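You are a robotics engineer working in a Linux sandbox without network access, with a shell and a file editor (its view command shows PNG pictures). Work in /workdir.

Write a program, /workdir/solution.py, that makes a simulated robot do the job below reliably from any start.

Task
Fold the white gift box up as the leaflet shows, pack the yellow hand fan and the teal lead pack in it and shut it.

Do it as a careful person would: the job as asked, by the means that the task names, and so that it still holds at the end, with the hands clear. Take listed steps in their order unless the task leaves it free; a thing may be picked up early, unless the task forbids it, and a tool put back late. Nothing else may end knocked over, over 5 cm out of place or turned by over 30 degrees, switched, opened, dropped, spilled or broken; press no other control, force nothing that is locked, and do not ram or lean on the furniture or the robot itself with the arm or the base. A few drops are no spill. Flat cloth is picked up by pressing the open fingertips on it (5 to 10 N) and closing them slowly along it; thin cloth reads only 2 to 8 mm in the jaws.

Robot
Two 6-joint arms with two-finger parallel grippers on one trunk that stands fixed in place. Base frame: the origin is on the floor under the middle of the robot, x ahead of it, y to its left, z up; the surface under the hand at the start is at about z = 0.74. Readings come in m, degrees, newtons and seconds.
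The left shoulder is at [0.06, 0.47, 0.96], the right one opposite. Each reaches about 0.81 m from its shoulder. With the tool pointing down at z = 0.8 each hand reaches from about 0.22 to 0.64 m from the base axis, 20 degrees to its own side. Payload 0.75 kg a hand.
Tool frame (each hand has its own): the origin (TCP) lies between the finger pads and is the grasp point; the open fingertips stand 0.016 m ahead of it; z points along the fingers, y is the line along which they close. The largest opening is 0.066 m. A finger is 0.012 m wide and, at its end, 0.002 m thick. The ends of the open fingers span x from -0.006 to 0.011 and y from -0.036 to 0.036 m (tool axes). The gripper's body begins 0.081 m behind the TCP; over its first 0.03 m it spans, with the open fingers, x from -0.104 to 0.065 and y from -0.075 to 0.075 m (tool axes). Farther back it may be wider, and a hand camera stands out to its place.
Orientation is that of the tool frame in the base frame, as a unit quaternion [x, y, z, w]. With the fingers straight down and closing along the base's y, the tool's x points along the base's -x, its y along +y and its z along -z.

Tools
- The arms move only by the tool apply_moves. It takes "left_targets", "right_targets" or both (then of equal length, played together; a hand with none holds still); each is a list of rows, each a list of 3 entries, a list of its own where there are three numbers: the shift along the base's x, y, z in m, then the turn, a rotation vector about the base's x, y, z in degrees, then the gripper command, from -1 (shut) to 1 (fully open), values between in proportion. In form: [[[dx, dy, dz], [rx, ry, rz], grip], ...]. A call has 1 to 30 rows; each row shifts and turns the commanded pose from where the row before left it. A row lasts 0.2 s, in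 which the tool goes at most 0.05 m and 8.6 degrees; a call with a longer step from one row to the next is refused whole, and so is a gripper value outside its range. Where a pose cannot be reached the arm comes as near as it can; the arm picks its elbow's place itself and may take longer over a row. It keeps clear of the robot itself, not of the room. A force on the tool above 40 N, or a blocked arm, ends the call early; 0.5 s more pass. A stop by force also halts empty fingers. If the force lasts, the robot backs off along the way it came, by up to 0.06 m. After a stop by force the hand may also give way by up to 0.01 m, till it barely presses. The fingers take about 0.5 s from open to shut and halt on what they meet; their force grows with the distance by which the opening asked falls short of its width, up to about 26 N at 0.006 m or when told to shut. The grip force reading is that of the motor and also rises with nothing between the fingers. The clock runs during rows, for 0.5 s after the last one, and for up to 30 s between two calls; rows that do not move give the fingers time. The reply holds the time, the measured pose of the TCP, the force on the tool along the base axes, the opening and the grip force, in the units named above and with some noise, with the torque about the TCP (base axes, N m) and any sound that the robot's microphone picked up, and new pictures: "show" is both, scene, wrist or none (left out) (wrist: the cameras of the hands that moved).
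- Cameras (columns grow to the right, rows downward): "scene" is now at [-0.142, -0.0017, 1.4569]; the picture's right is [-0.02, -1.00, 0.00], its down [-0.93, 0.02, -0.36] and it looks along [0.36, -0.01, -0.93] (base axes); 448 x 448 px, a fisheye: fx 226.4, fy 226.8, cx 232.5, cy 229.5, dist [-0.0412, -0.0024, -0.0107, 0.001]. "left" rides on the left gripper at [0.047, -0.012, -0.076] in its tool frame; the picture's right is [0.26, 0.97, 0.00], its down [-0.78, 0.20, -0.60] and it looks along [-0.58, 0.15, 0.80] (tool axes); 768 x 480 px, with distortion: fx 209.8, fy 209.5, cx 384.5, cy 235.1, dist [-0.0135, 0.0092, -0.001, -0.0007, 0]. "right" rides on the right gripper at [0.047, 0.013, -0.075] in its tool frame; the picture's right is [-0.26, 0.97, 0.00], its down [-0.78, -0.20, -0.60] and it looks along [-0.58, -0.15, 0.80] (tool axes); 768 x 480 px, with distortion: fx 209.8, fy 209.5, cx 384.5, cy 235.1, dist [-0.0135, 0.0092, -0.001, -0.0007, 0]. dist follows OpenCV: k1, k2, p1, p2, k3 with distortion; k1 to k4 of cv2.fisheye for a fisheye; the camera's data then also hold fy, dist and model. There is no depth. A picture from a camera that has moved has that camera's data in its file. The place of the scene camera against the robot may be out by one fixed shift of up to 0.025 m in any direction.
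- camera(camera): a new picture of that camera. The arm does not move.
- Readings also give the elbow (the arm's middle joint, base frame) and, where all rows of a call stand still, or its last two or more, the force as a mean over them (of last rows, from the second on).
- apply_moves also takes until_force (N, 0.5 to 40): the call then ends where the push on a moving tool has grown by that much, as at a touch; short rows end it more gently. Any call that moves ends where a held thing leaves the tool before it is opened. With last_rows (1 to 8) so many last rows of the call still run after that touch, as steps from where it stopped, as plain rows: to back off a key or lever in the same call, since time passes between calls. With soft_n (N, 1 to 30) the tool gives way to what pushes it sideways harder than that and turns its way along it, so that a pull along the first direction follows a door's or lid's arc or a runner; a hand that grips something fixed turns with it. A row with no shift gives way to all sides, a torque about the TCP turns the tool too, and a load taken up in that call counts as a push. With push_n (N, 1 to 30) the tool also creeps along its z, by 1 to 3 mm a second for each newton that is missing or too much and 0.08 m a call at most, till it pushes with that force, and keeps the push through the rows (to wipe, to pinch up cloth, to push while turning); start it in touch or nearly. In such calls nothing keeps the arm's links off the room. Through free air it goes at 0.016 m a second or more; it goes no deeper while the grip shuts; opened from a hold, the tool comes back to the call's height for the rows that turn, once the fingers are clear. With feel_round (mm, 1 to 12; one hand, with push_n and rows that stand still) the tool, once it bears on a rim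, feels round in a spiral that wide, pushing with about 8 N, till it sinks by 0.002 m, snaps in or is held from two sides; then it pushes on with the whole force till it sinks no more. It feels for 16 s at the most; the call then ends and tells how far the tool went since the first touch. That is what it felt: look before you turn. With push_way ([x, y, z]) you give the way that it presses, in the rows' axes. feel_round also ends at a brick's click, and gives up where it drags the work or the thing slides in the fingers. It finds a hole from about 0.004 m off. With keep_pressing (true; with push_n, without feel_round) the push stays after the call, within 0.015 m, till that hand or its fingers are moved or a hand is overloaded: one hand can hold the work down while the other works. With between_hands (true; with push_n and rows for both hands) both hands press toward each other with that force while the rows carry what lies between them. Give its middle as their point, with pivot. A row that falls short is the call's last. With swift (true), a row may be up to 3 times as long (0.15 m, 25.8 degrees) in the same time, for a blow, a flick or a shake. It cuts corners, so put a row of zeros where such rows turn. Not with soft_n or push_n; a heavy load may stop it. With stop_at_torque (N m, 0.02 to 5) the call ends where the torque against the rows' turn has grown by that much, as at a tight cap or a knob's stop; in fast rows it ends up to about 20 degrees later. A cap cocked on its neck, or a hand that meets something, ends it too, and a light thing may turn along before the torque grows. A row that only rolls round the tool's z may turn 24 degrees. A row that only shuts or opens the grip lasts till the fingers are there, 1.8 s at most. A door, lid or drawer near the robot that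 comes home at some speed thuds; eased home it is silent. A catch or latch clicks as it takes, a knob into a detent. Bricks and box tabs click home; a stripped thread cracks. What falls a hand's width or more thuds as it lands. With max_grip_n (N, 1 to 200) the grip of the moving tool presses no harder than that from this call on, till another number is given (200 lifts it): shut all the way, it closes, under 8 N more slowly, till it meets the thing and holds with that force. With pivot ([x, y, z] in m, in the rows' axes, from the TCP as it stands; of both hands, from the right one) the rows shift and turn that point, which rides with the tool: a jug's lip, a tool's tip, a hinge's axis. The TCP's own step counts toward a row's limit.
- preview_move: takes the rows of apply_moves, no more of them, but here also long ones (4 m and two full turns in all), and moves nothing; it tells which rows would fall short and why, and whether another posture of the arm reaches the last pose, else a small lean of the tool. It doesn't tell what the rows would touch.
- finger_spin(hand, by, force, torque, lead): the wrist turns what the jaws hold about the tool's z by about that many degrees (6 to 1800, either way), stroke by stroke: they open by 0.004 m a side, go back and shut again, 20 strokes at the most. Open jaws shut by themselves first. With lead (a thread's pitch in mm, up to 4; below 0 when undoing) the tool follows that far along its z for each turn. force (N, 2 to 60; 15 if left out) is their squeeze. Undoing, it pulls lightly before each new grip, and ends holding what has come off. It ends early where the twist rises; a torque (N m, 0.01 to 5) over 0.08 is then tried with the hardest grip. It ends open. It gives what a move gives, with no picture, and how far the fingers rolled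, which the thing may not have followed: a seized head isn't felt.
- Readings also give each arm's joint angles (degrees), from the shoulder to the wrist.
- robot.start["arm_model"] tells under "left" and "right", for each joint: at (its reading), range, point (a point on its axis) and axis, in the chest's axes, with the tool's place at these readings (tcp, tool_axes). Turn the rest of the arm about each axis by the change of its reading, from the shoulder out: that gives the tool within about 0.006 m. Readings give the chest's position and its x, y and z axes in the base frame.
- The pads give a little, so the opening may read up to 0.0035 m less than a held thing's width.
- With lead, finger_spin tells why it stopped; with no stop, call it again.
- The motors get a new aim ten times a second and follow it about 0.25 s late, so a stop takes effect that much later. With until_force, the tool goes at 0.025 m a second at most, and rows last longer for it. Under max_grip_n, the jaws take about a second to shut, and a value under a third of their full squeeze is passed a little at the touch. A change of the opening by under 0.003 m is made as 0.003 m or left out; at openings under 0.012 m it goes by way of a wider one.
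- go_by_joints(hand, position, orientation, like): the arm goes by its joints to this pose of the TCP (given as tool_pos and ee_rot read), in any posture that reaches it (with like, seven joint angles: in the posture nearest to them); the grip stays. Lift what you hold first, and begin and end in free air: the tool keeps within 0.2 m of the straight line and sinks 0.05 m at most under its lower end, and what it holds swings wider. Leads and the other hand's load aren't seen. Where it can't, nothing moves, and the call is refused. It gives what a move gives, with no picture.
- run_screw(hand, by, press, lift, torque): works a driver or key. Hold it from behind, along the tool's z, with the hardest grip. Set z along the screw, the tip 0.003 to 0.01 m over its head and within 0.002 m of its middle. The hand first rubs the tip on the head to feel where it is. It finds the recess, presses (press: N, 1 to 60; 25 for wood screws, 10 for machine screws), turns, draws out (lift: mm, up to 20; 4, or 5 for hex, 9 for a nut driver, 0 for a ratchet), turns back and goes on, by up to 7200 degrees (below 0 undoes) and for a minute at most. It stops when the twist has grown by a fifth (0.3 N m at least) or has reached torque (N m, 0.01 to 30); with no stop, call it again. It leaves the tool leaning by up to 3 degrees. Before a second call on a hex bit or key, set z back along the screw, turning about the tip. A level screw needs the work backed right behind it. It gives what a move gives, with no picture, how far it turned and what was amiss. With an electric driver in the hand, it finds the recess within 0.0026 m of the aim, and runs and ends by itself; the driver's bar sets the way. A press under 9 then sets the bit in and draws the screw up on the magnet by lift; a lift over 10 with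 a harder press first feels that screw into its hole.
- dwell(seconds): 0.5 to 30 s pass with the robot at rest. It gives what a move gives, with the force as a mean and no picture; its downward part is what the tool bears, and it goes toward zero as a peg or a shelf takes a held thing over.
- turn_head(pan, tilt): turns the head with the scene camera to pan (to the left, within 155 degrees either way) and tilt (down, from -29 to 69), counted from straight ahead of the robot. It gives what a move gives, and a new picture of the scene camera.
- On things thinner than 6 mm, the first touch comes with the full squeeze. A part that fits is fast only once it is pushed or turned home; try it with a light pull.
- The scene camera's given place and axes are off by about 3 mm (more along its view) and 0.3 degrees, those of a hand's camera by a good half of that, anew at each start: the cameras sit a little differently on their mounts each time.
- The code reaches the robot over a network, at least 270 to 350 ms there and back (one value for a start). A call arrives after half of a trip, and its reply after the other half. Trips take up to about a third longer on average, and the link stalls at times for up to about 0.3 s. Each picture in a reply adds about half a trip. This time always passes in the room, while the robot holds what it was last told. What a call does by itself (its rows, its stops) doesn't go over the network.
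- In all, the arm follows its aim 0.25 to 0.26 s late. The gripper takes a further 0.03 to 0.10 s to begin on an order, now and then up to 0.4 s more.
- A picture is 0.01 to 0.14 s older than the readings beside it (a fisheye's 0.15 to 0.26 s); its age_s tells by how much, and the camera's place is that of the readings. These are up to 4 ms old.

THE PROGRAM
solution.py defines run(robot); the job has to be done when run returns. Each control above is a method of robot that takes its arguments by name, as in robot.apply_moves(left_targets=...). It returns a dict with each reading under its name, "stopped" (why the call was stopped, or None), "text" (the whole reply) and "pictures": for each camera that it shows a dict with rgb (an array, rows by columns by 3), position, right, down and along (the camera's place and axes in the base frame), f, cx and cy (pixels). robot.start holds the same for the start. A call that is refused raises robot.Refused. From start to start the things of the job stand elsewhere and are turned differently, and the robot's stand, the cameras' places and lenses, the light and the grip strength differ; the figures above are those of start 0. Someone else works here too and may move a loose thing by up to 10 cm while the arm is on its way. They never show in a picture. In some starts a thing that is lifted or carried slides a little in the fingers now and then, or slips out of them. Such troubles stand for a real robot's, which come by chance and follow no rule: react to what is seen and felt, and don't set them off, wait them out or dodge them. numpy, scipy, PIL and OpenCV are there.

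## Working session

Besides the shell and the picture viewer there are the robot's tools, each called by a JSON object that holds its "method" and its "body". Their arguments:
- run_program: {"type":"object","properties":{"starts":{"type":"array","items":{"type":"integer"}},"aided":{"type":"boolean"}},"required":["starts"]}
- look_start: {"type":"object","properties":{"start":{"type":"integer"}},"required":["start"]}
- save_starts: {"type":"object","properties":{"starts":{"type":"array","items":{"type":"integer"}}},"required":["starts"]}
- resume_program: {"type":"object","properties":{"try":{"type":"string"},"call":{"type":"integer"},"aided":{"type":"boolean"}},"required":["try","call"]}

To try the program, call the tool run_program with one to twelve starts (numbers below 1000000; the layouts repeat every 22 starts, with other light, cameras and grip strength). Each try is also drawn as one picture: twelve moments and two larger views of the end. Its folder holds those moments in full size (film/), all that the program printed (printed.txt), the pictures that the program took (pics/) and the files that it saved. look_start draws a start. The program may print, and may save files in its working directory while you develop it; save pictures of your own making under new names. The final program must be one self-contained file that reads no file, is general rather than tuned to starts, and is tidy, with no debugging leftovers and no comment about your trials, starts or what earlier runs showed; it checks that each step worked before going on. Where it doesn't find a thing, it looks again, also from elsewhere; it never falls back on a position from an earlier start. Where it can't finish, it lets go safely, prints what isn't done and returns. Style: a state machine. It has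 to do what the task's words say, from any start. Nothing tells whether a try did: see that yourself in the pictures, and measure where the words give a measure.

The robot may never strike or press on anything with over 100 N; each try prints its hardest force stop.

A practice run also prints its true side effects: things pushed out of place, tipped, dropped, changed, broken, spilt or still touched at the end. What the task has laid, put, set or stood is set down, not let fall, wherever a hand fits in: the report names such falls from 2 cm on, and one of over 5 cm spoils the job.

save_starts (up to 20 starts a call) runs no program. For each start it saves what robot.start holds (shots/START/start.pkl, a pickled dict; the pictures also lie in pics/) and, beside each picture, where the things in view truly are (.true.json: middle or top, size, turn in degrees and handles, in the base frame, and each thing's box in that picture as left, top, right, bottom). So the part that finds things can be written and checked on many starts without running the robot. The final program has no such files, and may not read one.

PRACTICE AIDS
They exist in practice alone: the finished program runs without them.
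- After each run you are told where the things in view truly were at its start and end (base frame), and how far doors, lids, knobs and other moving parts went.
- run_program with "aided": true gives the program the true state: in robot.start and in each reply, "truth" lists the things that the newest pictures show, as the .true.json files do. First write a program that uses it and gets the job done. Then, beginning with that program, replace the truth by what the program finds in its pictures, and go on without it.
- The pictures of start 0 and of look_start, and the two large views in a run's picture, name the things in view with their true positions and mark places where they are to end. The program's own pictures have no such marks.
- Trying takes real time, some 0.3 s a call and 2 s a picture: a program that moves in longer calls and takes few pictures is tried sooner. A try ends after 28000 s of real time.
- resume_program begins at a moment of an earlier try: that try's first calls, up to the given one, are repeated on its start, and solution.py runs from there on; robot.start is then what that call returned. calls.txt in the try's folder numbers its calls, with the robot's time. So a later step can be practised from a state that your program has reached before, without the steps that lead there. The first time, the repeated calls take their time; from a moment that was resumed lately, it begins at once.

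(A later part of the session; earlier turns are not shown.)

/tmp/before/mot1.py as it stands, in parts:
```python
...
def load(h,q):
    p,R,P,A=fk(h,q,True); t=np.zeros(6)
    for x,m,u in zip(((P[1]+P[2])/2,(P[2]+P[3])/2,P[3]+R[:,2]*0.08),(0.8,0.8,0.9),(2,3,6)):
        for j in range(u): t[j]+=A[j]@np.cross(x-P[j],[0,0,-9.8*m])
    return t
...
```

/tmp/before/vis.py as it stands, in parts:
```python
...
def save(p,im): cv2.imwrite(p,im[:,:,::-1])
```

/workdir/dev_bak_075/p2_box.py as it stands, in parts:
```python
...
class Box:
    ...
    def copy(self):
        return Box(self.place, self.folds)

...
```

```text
truly, at the end (base frame, m): white gift box middle [0.388, -0.005, 0.741], turned -94.0 degrees; white gift box right wall top middle [0.381, -0.121, 0.816], turned to 96.8 degrees (shut 90.0, open 0.0); white gift box left wall top middle [0.396, 0.111, 0.816], turned to 87.1 degrees (shut 90.0, open 0.0); white gift box right lid wing middle [0.383, -0.111, 0.786], turned to 96.9 degrees (shut 90.0, open 0.0); white gift box right outer wall middle [0.381, -0.123, 0.779], turned to 89.7 degrees (shut 90.0, open 0.0); white gift box right inner wall middle [0.381, -0.118, 0.779], turned to 82.6 degrees (shut 90.0, open 0.0); white gift box left outer wall middle [0.396, 0.114, 0.779], turned to 89.7 degrees (shut 90.0, open 0.0); white gift box left lid wing middle [0.396, 0.1, 0.786], turned to 101.1 degrees (shut 90.0, open 0.0); white gift box left inner wall middle [0.396, 0.108, 0.779], turned to 92.4 degrees (shut 90.0, open 0.0); white gift box lid middle [0.388, -0.005, 0.814], turned to 91.4 degrees (shut 90.0, open 0.0); white gift box back wall middle [0.441, -0.008, 0.779], turned to 90.8 degrees (shut 90.0, open 0.0); white gift box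 front wall middle [0.335, -0.001, 0.778], turned to 89.4 degrees (shut 90.0, open 0.0); white gift box tuck flap middle [0.337, -0.001, 0.777], turned to 88.2 degrees (shut 90.0, open 0.0); gift box leaflet middle [0.77, 0.021, 0.873], turned -90.0 degrees
truly, parts that move: white gift box right outer wall turns from 90 (shut) to 0 (open) degrees: -0 at the start, -0.2 to 90.3 on the way, 89.7 at the end; white gift box right wall top turns from 90 (shut) to 0 (open) degrees: 0 at the start, -3.3 to 96.9 on the way, 96.8 at the end; white gift box right front ear turns from 90 (shut) to 0 (open) degrees: -0 at the start, -74.4 to 168.3 on the way, 89.5 at the end; white gift box right inner wall turns from 90 (shut) to 0 (open) degrees: 0 at the start, -0.2 to 107.2 on the way, 82.6 at the end; white gift box right back ear turns from 90 (shut) to 0 (open) degrees: 0 at the start, -76.7 to 154.8 on the way, 89.5 at the end; white gift box left outer wall turns from 90 (shut) to 0 (open) degrees: -0 at the start, -0.1 to 89.9 on the way, 89.7 at the end; white gift box left wall top turns from 90 (shut) to 0 (open) degrees: 0 at the start, -1.5 to 91 on the way, 87.1 at the end; white gift box left back ear turns from 90 (shut) to 0 (open) degrees: 0 at the start, -76.7 to 154.1 on the way, 89.5 at the end
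Done: the box is folded, packed and shut.

start 284: the program ran to its end; ended at 826 s after 382 calls; force stops 1, the hardest at 40 N; side effects: none; picture: runs/105_start284/film.png
truly, at the start (base frame, m): white gift box middle [0.282, -0.07, 0.741], turned -114.0 degrees; yellow hand fan middle [0.406, 0.406, 0.774], turned -71.0 degrees; white gift box inside top [0.285, -0.072, 0.742], turned -114.0 degrees; teal lead pack middle [0.278, -0.391, 0.751], turned -70.0 degrees; white gift box back wall middle [0.365, -0.107, 0.741], turned to -0.0 degrees (shut 90.0, open 0.0); white gift box right back ear middle [0.307, -0.234, 0.741], turned to 0.0 degrees (shut 90.0, open 0.0); white gift box lid middle [0.447, -0.143, 0.741], turned to -0.0 degrees (shut 90.0, open 0.0); white gift box right outer wall middle [0.219, -0.213, 0.741], turned to -0.0 degrees (shut 90.0, open 0.0); white gift box right lid wing middle [0.391, -0.27, 0.741], turned to 0.0 degrees (shut 90.0, open 0.0); white gift box left front ear middle [0.257, 0.094, 0.741], turned to -0.0 degrees (shut 90.0, open 0.0); white gift box right wall top middle [0.202, -0.249, 0.741], turned to 0.0 degrees (shut 90.0, open 0.0); white gift box left outer wall middle [0.345, 0.073, 0.741], turned to -0.0 degrees (shut 90.0, open 0.0); white gift box left wall top middle [0.361, 0.109, 0.741], turned to 0.0 degrees (shut 90.0, open 0.0); white gift box front wall middle [0.199, -0.033, 0.741], turned to -0.0 degrees (shut 90.0, open 0.0); white gift box left inner wall middle [0.377, 0.145, 0.741], turned to 0.0 degrees (shut 90.0, open 0.0); white gift box right inner wall middle [0.186, -0.285, 0.741], turned to 0.0 degrees (shut 90.0, open 0.0)
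truly, at the end (base frame, m): white gift box middle [0.391, 0.001, 0.741], turned -90.0 degrees; white gift box right wall top middle [0.39, -0.115, 0.816], turned to 96.6 degrees (shut 90.0, open 0.0); white gift box left wall top middle [0.392, 0.117, 0.816], turned to 89.2 degrees (shut 90.0, open 0.0); white gift box right lid wing middle [0.392, -0.105, 0.786], turned to 97.7 degrees (shut 90.0, open 0.0); white gift box right outer wall middle [0.39, -0.117, 0.779], turned to 89.7 degrees (shut 90.0, open 0.0); white gift box right inner wall middle [0.39, -0.112, 0.779], turned to 82.8 degrees (shut 90.0, open 0.0); white gift box left outer wall middle [0.392, 0.12, 0.779], turned to 89.7 degrees (shut 90.0, open 0.0); white gift box left lid wing middle [0.393, 0.105, 0.786], turned to 102.2 degrees (shut 90.0, open 0.0); white gift box left inner wall middle [0.392, 0.114, 0.779], turned to 90.3 degrees (shut 90.0, open 0.0); white gift box lid middle [0.391, 0.001, 0.814], turned to 91.5 degrees (shut 90.0, open 0.0); white gift box back wall middle [0.444, 0.001, 0.779], turned to 90.8 degrees (shut 90.0, open 0.0); white gift box front wall middle [0.337, 0.001, 0.778], turned to 89.4 degrees (shut 90.0, open 0.0); white gift box tuck flap middle [0.339, 0.001, 0.777], turned to 88.2 degrees (shut 90.0, open 0.0); gift box leaflet middle [0.71, 0.029, 0.873], turned -92.0 degrees
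truly, parts that move: white gift box back wall turns from 90 (shut) to 0 (open) degrees: -0 at the start, -0 to 164.3 on the way, 90.8 at the end; white gift box right back ear turns from 90 (shut) to 0 (open) degrees: 0 at the start, -70.8 to 154.6 on the way, 89.5 at the end; white gift box lid turns from 90 (shut) to 0 (open) degrees: -0 at the start, -140 to 91.5 on the way, 91.5 at the end; white gift box right outer wall turns from 90 (shut) to 0 (open) degrees: -0 at the start, -0 to 90.3 on the way, 89.7 at the end; white gift box right lid wing turns from 90 (shut) to 0 (open) degrees: 0 at the start, 0 to 172 on the way, 97.7 at the end; white gift box left front ear turns from 90 (shut) to 0 (open) degrees: -0 at the start, -74 to 163.5 on the way, 89.5 at the end; white gift box right wall top turns from 90 (shut) to 0 (open) degrees: 0 at the start, -3.9 to 96.9 on the way, 96.6 at the end; white gift box left outer wall turns from 90 (shut) to 0 (open) degrees: -0 at the start, -0.4 to 90.3 on the way, 89.7 at the end
Done: the box is folded, packed and shut.

start 285: the program ran to its end; ended at 793 s after 344 calls; force stops 1, the hardest at 40 N; side effects: none; picture: runs/105_start285/film.png
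truly, at the start (base frame, m): white gift box middle [0.286, -0.005, 0.741], turned -113.0 degrees; yellow hand fan middle [0.313, 0.425, 0.774], turned 110.0 degrees; white gift box inside top [0.289, -0.007, 0.742], turned -113.0 degrees; teal lead pack middle [0.352, -0.41, 0.751], turned -48.0 degrees; white gift box left outer wall middle [0.347, 0.138, 0.741], turned to -0.0 degrees (shut 90.0, open 0.0); white gift box left wall top middle [0.362, 0.175, 0.741], turned to 0.0 degrees (shut 90.0, open 0.0); white gift box left front ear middle [0.258, 0.158, 0.741], turned to -0.0 degrees (shut 90.0, open 0.0); white gift box left back ear middle [0.422, 0.088, 0.741], turned to 0.0 degrees (shut 90.0, open 0.0); white gift box right back ear middle [0.313, -0.169, 0.741], turned to 0.0 degrees (shut 90.0, open 0.0); white gift box left inner wall middle [0.378, 0.211, 0.741], turned to 0.0 degrees (shut 90.0, open 0.0); white gift box right outer wall middle [0.225, -0.149, 0.741], turned to -0.0 degrees (shut 90.0, open 0.0); white gift box right lid wing middle [0.398, -0.203, 0.741], turned to 0.0 degrees (shut 90.0, open 0.0); white gift box back wall middle [0.369, -0.041, 0.741], turned to -0.0 degrees (shut 90.0, open 0.0); white gift box right wall top middle [0.209, -0.185, 0.741], turned to 0.0 degrees (shut 90.0, open 0.0); white gift box front wall middle [0.202, 0.03, 0.741], turned to -0.0 degrees (shut 90.0, open 0.0); white gift box lid middle [0.452, -0.076, 0.741], turned to -0.0 degrees (shut 90.0, open 0.0)
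truly, at the end (base frame, m): white gift box middle [0.377, -0.008, 0.741], turned -91.0 degrees; white gift box right wall top middle [0.374, -0.124, 0.816], turned to 96.5 degrees (shut 90.0, open 0.0); white gift box left wall top middle [0.38, 0.109, 0.816], turned to 88.9 degrees (shut 90.0, open 0.0); white gift box right lid wing middle [0.376, -0.114, 0.786], turned to 96.2 degrees (shut 90.0, open 0.0); white gift box right outer wall middle [0.374, -0.126, 0.779], turned to 89.7 degrees (shut 90.0, open 0.0); white gift box right inner wall middle [0.374, -0.121, 0.779], turned to 82.9 degrees (shut 90.0, open 0.0); white gift box left outer wall middle [0.38, 0.111, 0.779], turned to 89.7 degrees (shut 90.0, open 0.0); white gift box left lid wing middle [0.381, 0.097, 0.786], turned to 100.8 degrees (shut 90.0, open 0.0); white gift box left inner wall middle [0.38, 0.106, 0.779], turned to 90.6 degrees (shut 90.0, open 0.0); white gift box lid middle [0.377, -0.008, 0.814], turned to 91.5 degrees (shut 90.0, open 0.0); white gift box back wall middle [0.43, -0.009, 0.779], turned to 90.8 degrees (shut 90.0, open 0.0); white gift box front wall middle [0.323, -0.006, 0.778], turned to 89.4 degrees (shut 90.0, open 0.0); white gift box tuck flap middle [0.325, -0.006, 0.777], turned to 88.2 degrees (shut 90.0, open 0.0); gift box leaflet middle [0.712, -0.01, 0.873], turned -90.0 degrees
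truly, parts that move: white gift box left outer wall turns from 90 (shut) to 0 (open) degrees: -0 at the start, -0.2 to 90.3 on the way, 89.7 at the end; white gift box left wall top turns from 90 (shut) to 0 (open) degrees: 0 at the start, -1.4 to 98.7 on the way, 88.9 at the end; white gift box left front ear turns from 90 (shut) to 0 (open) degrees: -0 at the start, -75.9 to 162.5 on the way, 89.5 at the end; white gift box left back ear turns from 90 (shut) to 0 (open) degrees: 0 at the start, -74.3 to 152 on the way, 89.5 at the end; white gift box right back ear turns from 90 (shut) to 0 (open) degrees: 0 at the start, -74.3 to 150.3 on the way, 89.5 at the end; white gift box left inner wall turns from 90 (shut) to 0 (open) degrees: 0 at the start, -0.1 to 108.1 on the way, 90.6 at the end; white gift box right outer wall turns from 90 (shut) to 0 (open) degrees: -0 at the start, -0 to 90.3 on the way, 89.7 at the end; white gift box right lid wing turns from 90 (shut) to 0 (open) degrees: 0 at the start, 0 to 172 on the way, 96.2 at the end
Done: the box is folded, packed and shut.

start 286: the program ran to its end; ended at 781 s after 350 calls; force stops 1, the hardest at 40 N; side effects: none; picture: runs/105_start286/film.png
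truly, at the start (base frame, m): white gift box middle [0.365, -0.142, 0.741], turned -119.0 degrees; yellow hand fan middle [0.522, 0.285, 0.774], turned -55.0 degrees; white gift box inside top [0.369, -0.144, 0.742], turned -119.0 degrees; teal lead pack middle [0.352, -0.448, 0.751], turned 29.0 degrees; white gift box left front ear middle [0.356, 0.023, 0.741], turned to -0.0 degrees (shut 90.0, open 0.0); white gift box left outer wall middle [0.442, -0.006, 0.741], turned to -0.0 degrees (shut 90.0, open 0.0); white gift box left wall top middle [0.462, 0.028, 0.741], turned to 0.0 degrees (shut 90.0, open 0.0); white gift box front wall middle [0.286, -0.097, 0.741], turned to -0.0 degrees (shut 90.0, open 0.0); white gift box left inner wall middle [0.481, 0.063, 0.741], turned to 0.0 degrees (shut 90.0, open 0.0); white gift box left back ear middle [0.512, -0.064, 0.741], turned to 0.0 degrees (shut 90.0, open 0.0); white gift box right outer wall middle [0.288, -0.278, 0.741], turned to -0.0 degrees (shut 90.0, open 0.0); white gift box right back ear middle [0.374, -0.308, 0.741], turned to 0.0 degrees (shut 90.0, open 0.0); white gift box right wall top middle [0.269, -0.313, 0.741], turned to 0.0 degrees (shut 90.0, open 0.0); white gift box right front ear middle [0.219, -0.22, 0.741], turned to -0.0 degrees (shut 90.0, open 0.0); white gift box right inner wall middle [0.25, -0.347, 0.741], turned to 0.0 degrees (shut 90.0, open 0.0); white gift box back wall middle [0.445, -0.187, 0.741], turned to -0.0 degrees (shut 90.0, open 0.0)
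truly, at the end (base frame, m): white gift box middle [0.377, -0.003, 0.741], turned -92.0 degrees; white gift box right wall top middle [0.373, -0.119, 0.816], turned to 96.2 degrees (shut 90.0, open 0.0); white gift box left wall top middle [0.38, 0.114, 0.816], turned to 87.5 degrees (shut 90.0, open 0.0); white gift box right lid wing middle [0.375, -0.108, 0.786], turned to 98.5 degrees (shut 90.0, open 0.0); white gift box right outer wall middle [0.373, -0.121, 0.779], turned to 89.7 degrees (shut 90.0, open 0.0); white gift box left outer wall middle [0.38, 0.116, 0.779], turned to 89.7 degrees (shut 90.0, open 0.0); white gift box left lid wing middle [0.381, 0.102, 0.786], turned to 100.4 degrees (shut 90.0, open 0.0); white gift box right inner wall middle [0.374, -0.116, 0.779], turned to 83.2 degrees (shut 90.0, open 0.0); white gift box left inner wall middle [0.38, 0.111, 0.779], turned to 92.0 degrees (shut 90.0, open 0.0); white gift box lid middle [0.377, -0.003, 0.814], turned to 91.5 degrees (shut 90.0, open 0.0); white gift box back wall middle [0.43, -0.004, 0.779], turned to 90.8 degrees (shut 90.0, open 0.0); white gift box front wall middle [0.323, -0.001, 0.778], turned to 89.4 degrees (shut 90.0, open 0.0); white gift box tuck flap middle [0.325, -0.001, 0.777], turned to 88.2 degrees (shut 90.0, open 0.0)
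truly, parts that move: white gift box left front ear turns from 90 (shut) to 0 (open) degrees: -0 at the start, -76.1 to 163.9 on the way, 89.5 at the end; white gift box left outer wall turns from 90 (shut) to 0 (open) degrees: -0 at the start, -0.5 to 90.2 on the way, 89.7 at the end; white gift box left wall top turns from 90 (shut) to 0 (open) degrees: 0 at the start, -2.5 to 95.5 on the way, 87.5 at the end; white gift box front wall turns from 90 (shut) to 0 (open) degrees: -0 at the start, -0 to 164 on the way, 89.4 at the end; white gift box left inner wall turns from 90 (shut) to 0 (open) degrees: 0 at the start, 0 to 93.8 on the way, 92 at the end; white gift box left back ear turns from 90 (shut) to 0 (open) degrees: 0 at the start, -73.2 to 153.1 on the way, 89.5 at the end; white gift box right outer wall turns from 90 (shut) to 0 (open) degrees: -0 at the start, -0 to 90.3 on the way, 89.7 at the end; white gift box right back ear turns from 90 (shut) to 0 (open) degrees: 0 at the start, -73.2 to 155.1 on the way, 89.5 at the end
Done: the box is folded, packed and shut.

start 287: the program ran to its end; ended at 873 s after 380 calls; force stops 0; side effects: none; picture: runs/105_start287/film.png
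truly, at the start (base frame, m): white gift box middle [0.305, -0.016, 0.741], turned -121.0 degrees; yellow hand fan middle [0.439, 0.25, 0.774], turned 139.0 degrees; white gift box inside top [0.308, -0.018, 0.742], turned -121.0 degrees; teal lead pack middle [0.325, -0.32, 0.751], turned -145.0 degrees; white gift box left outer wall middle [0.385, 0.119, 0.741], turned to 0.0 degrees (shut 90.0, open 0.0); white gift box left front ear middle [0.3, 0.15, 0.741], turned to -0.0 degrees (shut 90.0, open 0.0); white gift box left wall top middle [0.405, 0.153, 0.741], turned to -0.0 degrees (shut 90.0, open 0.0); white gift box left inner wall middle [0.425, 0.186, 0.741], turned to -0.0 degrees (shut 90.0, open 0.0); white gift box left back ear middle [0.453, 0.059, 0.741], turned to 0.0 degrees (shut 90.0, open 0.0); white gift box front wall middle [0.227, 0.031, 0.741], turned to -0.0 degrees (shut 90.0, open 0.0); white gift box back wall middle [0.383, -0.062, 0.741], turned to -0.0 degrees (shut 90.0, open 0.0); white gift box left lid wing middle [0.531, 0.011, 0.741], turned to 0.0 degrees (shut 90.0, open 0.0); white gift box right back ear middle [0.31, -0.181, 0.741], turned to 0.0 degrees (shut 90.0, open 0.0); white gift box right lid wing middle [0.39, -0.227, 0.741], turned to 0.0 degrees (shut 90.0, open 0.0); white gift box lid middle [0.46, -0.108, 0.741], turned to -0.0 degrees (shut 90.0, open 0.0); white gift box right outer wall middle [0.225, -0.15, 0.741], turned to -0.0 degrees (shut 90.0, open 0.0)
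truly, at the end (base frame, m): white gift box right wall top middle [0.382, -0.111, 0.816], turned to 96.6 degrees (shut 90.0, open 0.0); white gift box left wall top middle [0.374, 0.121, 0.816], turned to 88.0 degrees (shut 90.0, open 0.0); white gift box right lid wing middle [0.383, -0.102, 0.786], turned to 95.3 degrees (shut 90.0, open 0.0); white gift box right outer wall middle [0.382, -0.114, 0.779], turned to 89.7 degrees (shut 90.0, open 0.0); white gift box right inner wall middle [0.382, -0.108, 0.779], turned to 82.9 degrees (shut 90.0, open 0.0); white gift box left outer wall middle [0.374, 0.123, 0.779], turned to 89.7 degrees (shut 90.0, open 0.0); white gift box left inner wall middle [0.375, 0.118, 0.779], turned to 91.4 degrees (shut 90.0, open 0.0); white gift box lid middle [0.378, 0.005, 0.814], turned to 91.5 degrees (shut 90.0, open 0.0); white gift box back wall middle [0.431, 0.007, 0.779], turned to 90.8 degrees (shut 90.0, open 0.0); white gift box front wall middle [0.324, 0.003, 0.778], turned to 89.4 degrees (shut 90.0, open 0.0); white gift box tuck flap middle [0.326, 0.003, 0.777], turned to 88.2 degrees (shut 90.0, open 0.0); gift box leaflet middle [0.719, -0.095, 0.873], turned -92.0 degrees
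truly, parts that move: white gift box left outer wall turns from 90 (shut) to 0 (open) degrees: 0 at the start, -0.2 to 90.1 on the way, 89.7 at the end; white gift box left front ear turns from 90 (shut) to 0 (open) degrees: -0 at the start, -73.1 to 163 on the way, 89.5 at the end; white gift box left wall top turns from 90 (shut) to 0 (open) degrees: -0 at the start, -3.5 to 92.6 on the way, 88 at the end; white gift box left inner wall turns from 90 (shut) to 0 (open) degrees: -0 at the start, -0.3 to 100.4 on the way, 91.4 at the end; white gift box left back ear turns from 90 (shut) to 0 (open) degrees: 0 at the start, -77.6 to 154.4 on the way, 89.5 at the end; white gift box front wall turns from 90 (shut) to 0 (open) degrees: -0 at the start, -0 to 162.8 on the way, 89.4 at the end; white gift box back wall turns from 90 (shut) to 0 (open) degrees: -0 at the start, -0 to 166.2 on the way, 90.8 at the end; white gift box left lid wing turns from 90 (shut) to 0 (open) degrees: 0 at the start, 0 to 172 on the way, 100.9 at the end
Done: the box is folded, packed and shut.

start 288: the program ran to its end; ended at 800 s after 353 calls; force stops 0; side effects: none; picture: runs/105_start288/film.png
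truly, at the start (base frame, m): white gift box middle [0.312, 0.018, 0.741], turned -87.0 degrees; yellow hand fan middle [0.448, 0.446, 0.774], turned -15.0 degrees; white gift box inside top [0.316, 0.018, 0.742], turned -87.0 degrees; teal lead pack middle [0.44, -0.285, 0.751], turned -155.0 degrees; white gift box right front ear middle [0.232, -0.127, 0.741], turned to -0.0 degrees (shut 90.0, open 0.0); white gift box right outer wall middle [0.322, -0.138, 0.741], turned to -0.0 degrees (shut 90.0, open 0.0); white gift box front wall middle [0.222, 0.013, 0.741], turned to -0.0 degrees (shut 90.0, open 0.0); white gift box right wall top middle [0.324, -0.177, 0.741], turned to 0.0 degrees (shut 90.0, open 0.0); white gift box right back ear middle [0.41, -0.116, 0.741], turned to 0.0 degrees (shut 90.0, open 0.0); white gift box left outer wall middle [0.303, 0.174, 0.741], turned to -0.0 degrees (shut 90.0, open 0.0); white gift box right inner wall middle [0.327, -0.217, 0.741], turned to 0.0 degrees (shut 90.0, open 0.0); white gift box left wall top middle [0.301, 0.214, 0.741], turned to 0.0 degrees (shut 90.0, open 0.0); white gift box back wall middle [0.403, 0.024, 0.741], turned to -0.0 degrees (shut 90.0, open 0.0); white gift box left back ear middle [0.393, 0.163, 0.741], turned to 0.0 degrees (shut 90.0, open 0.0); white gift box left front ear middle [0.215, 0.152, 0.741], turned to -0.0 degrees (shut 90.0, open 0.0); white gift box left inner wall middle [0.298, 0.253, 0.741], turned to 0.0 degrees (shut 90.0, open 0.0)
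truly, at the end (base frame, m): white gift box left wall top middle [0.379, 0.119, 0.816], turned to 87.3 degrees (shut 90.0, open 0.0); white gift box right wall top middle [0.379, -0.113, 0.816], turned to 96.7 degrees (shut 90.0, open 0.0); white gift box left outer wall middle [0.379, 0.121, 0.779], turned to 89.7 degrees (shut 90.0, open 0.0); white gift box left lid wing middle [0.38, 0.107, 0.786], turned to 101.2 degrees (shut 90.0, open 0.0); white gift box left inner wall middle [0.379, 0.116, 0.779], turned to 92.1 degrees (shut 90.0, open 0.0); white gift box right lid wing middle [0.38, -0.105, 0.786], turned to 95.0 degrees (shut 90.0, open 0.0); white gift box right outer wall middle [0.379, -0.116, 0.779], turned to 89.7 degrees (shut 90.0, open 0.0); white gift box right inner wall middle [0.379, -0.111, 0.779], turned to 82.7 degrees (shut 90.0, open 0.0); white gift box lid middle [0.379, 0.003, 0.814], turned to 91.3 degrees (shut 90.0, open 0.0); white gift box back wall middle [0.432, 0.003, 0.779], turned to 91.0 degrees (shut 90.0, open 0.0); white gift box front wall middle [0.325, 0.003, 0.778], turned to 89.3 degrees (shut 90.0, open 0.0); white gift box tuck flap middle [0.327, 0.003, 0.777], turned to 88.4 degrees (shut 90.0, open 0.0); gift box leaflet middle [0.762, 0.002, 0.873], turned -92.0 degrees
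truly, parts that move: white gift box right front ear turns from 90 (shut) to 0 (open) degrees: -0 at the start, -76.2 to 164.5 on the way, 89.5 at the end; white gift box right outer wall turns from 90 (shut) to 0 (open) degrees: -0 at the start, -0.2 to 90.2 on the way, 89.7 at the end; white gift box front wall turns from 90 (shut) to 0 (open) degrees: -0 at the start, -0 to 163.9 on the way, 89.3 at the end; white gift box right wall top turns from 90 (shut) to 0 (open) degrees: 0 at the start, -0.1 to 101.9 on the way, 96.7 at the end; white gift box right back ear turns from 90 (shut) to 0 (open) degrees: 0 at the start, -68.5 to 153.9 on the way, 89.5 at the end; white gift box left outer wall turns from 90 (shut) to 0 (open) degrees: -0 at the start, -0 to 90.3 on the way, 89.7 at the end; white gift box right inner wall turns from 90 (shut) to 0 (open) degrees: 0 at the start, -0.1 to 92.1 on the way, 82.7 at the end; white gift box left wall top turns from 90 (shut) to 0 (open) degrees: 0 at the start, 0 to 89.3 on the way, 87.3 at the end
Done: the box is folded, packed and shut.

start 289: the program ran to its end; ended at 829 s after 365 calls; force stops 0; side effects: none; picture: runs/105_start289/film.png
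truly, at the start (base frame, m): white gift box middle [0.331, 0.029, 0.741], turned -97.0 degrees; yellow hand fan middle [0.549, 0.343, 0.774], turned 13.0 degrees; white gift box inside top [0.335, 0.029, 0.742], turned -97.0 degrees; teal lead pack middle [0.421, -0.259, 0.751], turned 108.0 degrees; white gift box left wall top middle [0.356, 0.223, 0.741], turned to 0.0 degrees (shut 90.0, open 0.0); white gift box left outer wall middle [0.351, 0.184, 0.741], turned to -0.0 degrees (shut 90.0, open 0.0); white gift box left inner wall middle [0.361, 0.262, 0.741], turned to 0.0 degrees (shut 90.0, open 0.0); white gift box left back ear middle [0.438, 0.156, 0.741], turned to 0.0 degrees (shut 90.0, open 0.0); white gift box left front ear middle [0.261, 0.179, 0.741], turned to -0.0 degrees (shut 90.0, open 0.0); white gift box right outer wall middle [0.311, -0.126, 0.741], turned to -0.0 degrees (shut 90.0, open 0.0); white gift box right front ear middle [0.225, -0.098, 0.741], turned to -0.0 degrees (shut 90.0, open 0.0); white gift box right wall top middle [0.306, -0.165, 0.741], turned to 0.0 degrees (shut 90.0, open 0.0); white gift box front wall middle [0.241, 0.041, 0.741], turned to -0.0 degrees (shut 90.0, open 0.0); white gift box right back ear middle [0.402, -0.121, 0.741], turned to 0.0 degrees (shut 90.0, open 0.0); white gift box right inner wall middle [0.301, -0.204, 0.741], turned to 0.0 degrees (shut 90.0, open 0.0); white gift box left lid wing middle [0.528, 0.143, 0.741], turned to 0.0 degrees (shut 90.0, open 0.0)
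truly, at the end (base frame, m): white gift box middle [0.378, -0.009, 0.741], turned -91.0 degrees; white gift box right wall top middle [0.375, -0.125, 0.816], turned to 96.4 degrees (shut 90.0, open 0.0); white gift box left wall top middle [0.38, 0.108, 0.816], turned to 88.6 degrees (shut 90.0, open 0.0); white gift box right lid wing middle [0.376, -0.115, 0.786], turned to 98.0 degrees (shut 90.0, open 0.0); white gift box right outer wall middle [0.375, -0.127, 0.779], turned to 89.7 degrees (shut 90.0, open 0.0); white gift box right inner wall middle [0.375, -0.122, 0.779], turned to 83.1 degrees (shut 90.0, open 0.0); white gift box left outer wall middle [0.38, 0.11, 0.779], turned to 89.7 degrees (shut 90.0, open 0.0); white gift box left lid wing middle [0.381, 0.096, 0.786], turned to 100.1 degrees (shut 90.0, open 0.0); white gift box left inner wall middle [0.38, 0.105, 0.779], turned to 90.9 degrees (shut 90.0, open 0.0); white gift box lid middle [0.378, -0.009, 0.814], turned to 91.5 degrees (shut 90.0, open 0.0); white gift box back wall middle [0.431, -0.01, 0.779], turned to 90.8 degrees (shut 90.0, open 0.0); white gift box front wall middle [0.324, -0.007, 0.778], turned to 89.4 degrees (shut 90.0, open 0.0); white gift box tuck flap middle [0.326, -0.007, 0.777], turned to 88.2 degrees (shut 90.0, open 0.0); gift box leaflet middle [0.761, 0.097, 0.873], turned -90.0 degrees; manual carton middle [0.75, -0.4, 0.795], turned -88.0 degrees
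truly, parts that move: white gift box left wall top turns from 90 (shut) to 0 (open) degrees: 0 at the start, 0 to 96.6 on the way, 88.6 at the end; white gift box left outer wall turns from 90 (shut) to 0 (open) degrees: -0 at the start, -0.3 to 90.3 on the way, 89.7 at the end; white gift box left inner wall turns from 90 (shut) to 0 (open) degrees: 0 at the start, 0 to 99.4 on the way, 90.9 at the end; white gift box left back ear turns from 90 (shut) to 0 (open) degrees: 0 at the start, -75.1 to 152.8 on the way, 89.5 at the end; white gift box left front ear turns from 90 (shut) to 0 (open) degrees: -0 at the start, -72.8 to 162.5 on the way, 89.5 at the end; white gift box right outer wall turns from 90 (shut) to 0 (open) degrees: -0 at the start, -0.1 to 90.3 on the way, 89.7 at the end; white gift box right front ear turns from 90 (shut) to 0 (open) degrees: -0 at the start, -72.8 to 167.6 on the way, 89.5 at the end; white gift box right wall top turns from 90 (shut) to 0 (open) degrees: 0 at the start, -3.4 to 96.9 on the way, 96.4 at the end
Done: the box is folded, packed and shut.
```

```bash
cd /workdir; python3 - <<'E'
import glob,json,numpy as np,cv2
from PIL import Image
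ims=[];ends=[]
for s in range(278,290):
    best=None
    for f in sorted(glob.glob(f'/workdir/runs/105_start{s}/pics/*_left.json')):
        c=json.load(open(f)); p=np.array(c['position'])
        if int(f.split('/')[-1][:3])>250 and 0.11<p[1]<0.175 and p[2]>1.0 and p[0]<0.41: best=f
    im=np.array(Image.open(best[:-5]+'.png').convert('RGB'))[::-1,::-1]
    im=(255*(im/255)**.7).astype(np.uint8)[150:370,280:480].copy()
    cv2.putText(im,f'{s}',(3,14),0,.5,(255,0,0)); ims.append(im)
    e=Image.open(sorted(glob.glob(f'/workdir/runs/105_start{s}/film/*.png'))[-1]).convert('RGB'); w,h=e.size
    ends.append(np.array(e.crop((int(w*.36),int(h*.27),int(w*.72),int(h*.54))).resize((200,150),Image.LANCZOS)))
Image.fromarray(np.vstack([np.hstack(ims[:6]),np.hstack(ends[:6]),np.hstack(ims[6:]),np.hstack(ends[6:])])).save('v.png')
E
cmp solution.py sol_104.py && echo same; cmp solution.py runs/105_start289/solution.py && echo ran; grep -nE "^(import|from) |open\(|truth|pickle|print\(" solution.py; grep -niE "trial|start [0-9]|run [0-9]|debug|todo" solution.py; grep -c . solution.py; cat runs/10[45]_*/printed.txt | sort | uniq -c
```

```text
same
ran
2:import re
3:from collections import Counter
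4:from collections.abc import Callable
5:from dataclasses import dataclass
6:from functools import partial
8:import cv2
9:import numpy as np
10:from scipy.spatial.transform import Rotation
1882:            print(f'Trouble in "{state}": {trouble}.')
1888:        print('Done: the box is folded, packed and shut.')
1893:        print(f'The hands could not be taken clear: {trouble}.')
1894:    print('Not done: ' + ', '.join(still_to_do(state)) + '.')
1560
     24 Done: the box is folded, packed and shut.
      1 Trouble in "fold the front wall": the right hand could not lift a panel off the table.
      1 Trouble in "press the lid shut": the lid has sprung open.
```

View /workdir/v.png

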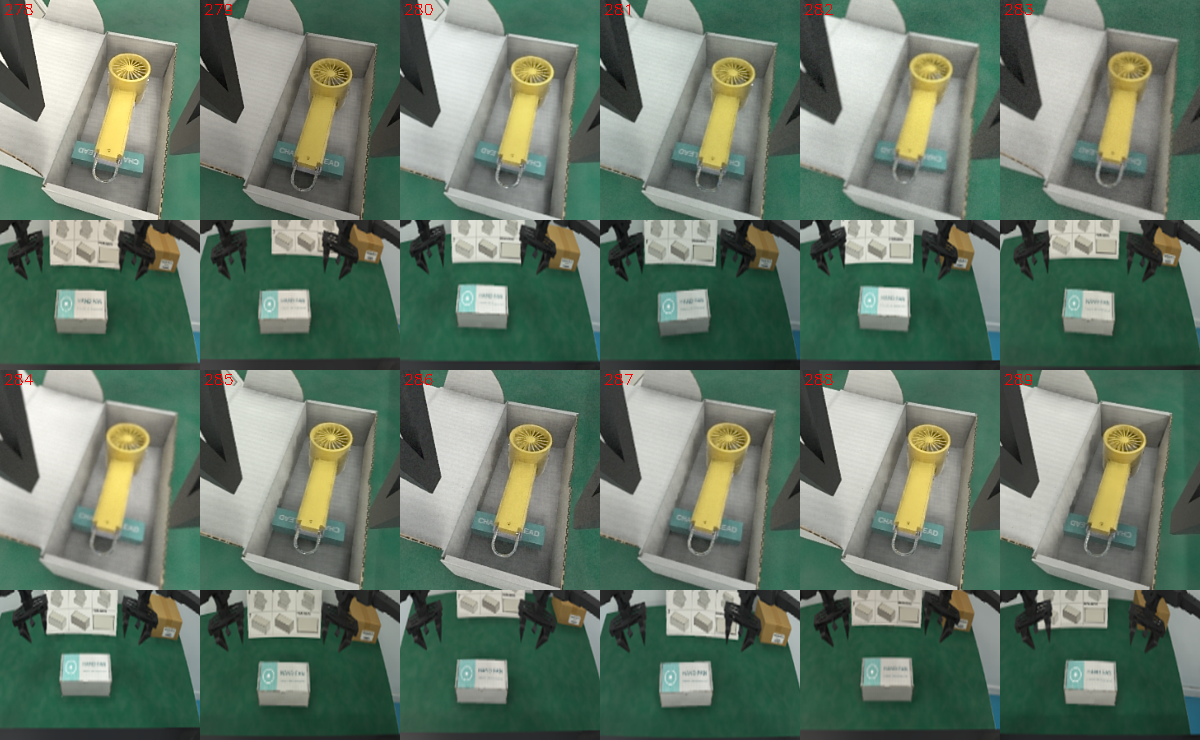

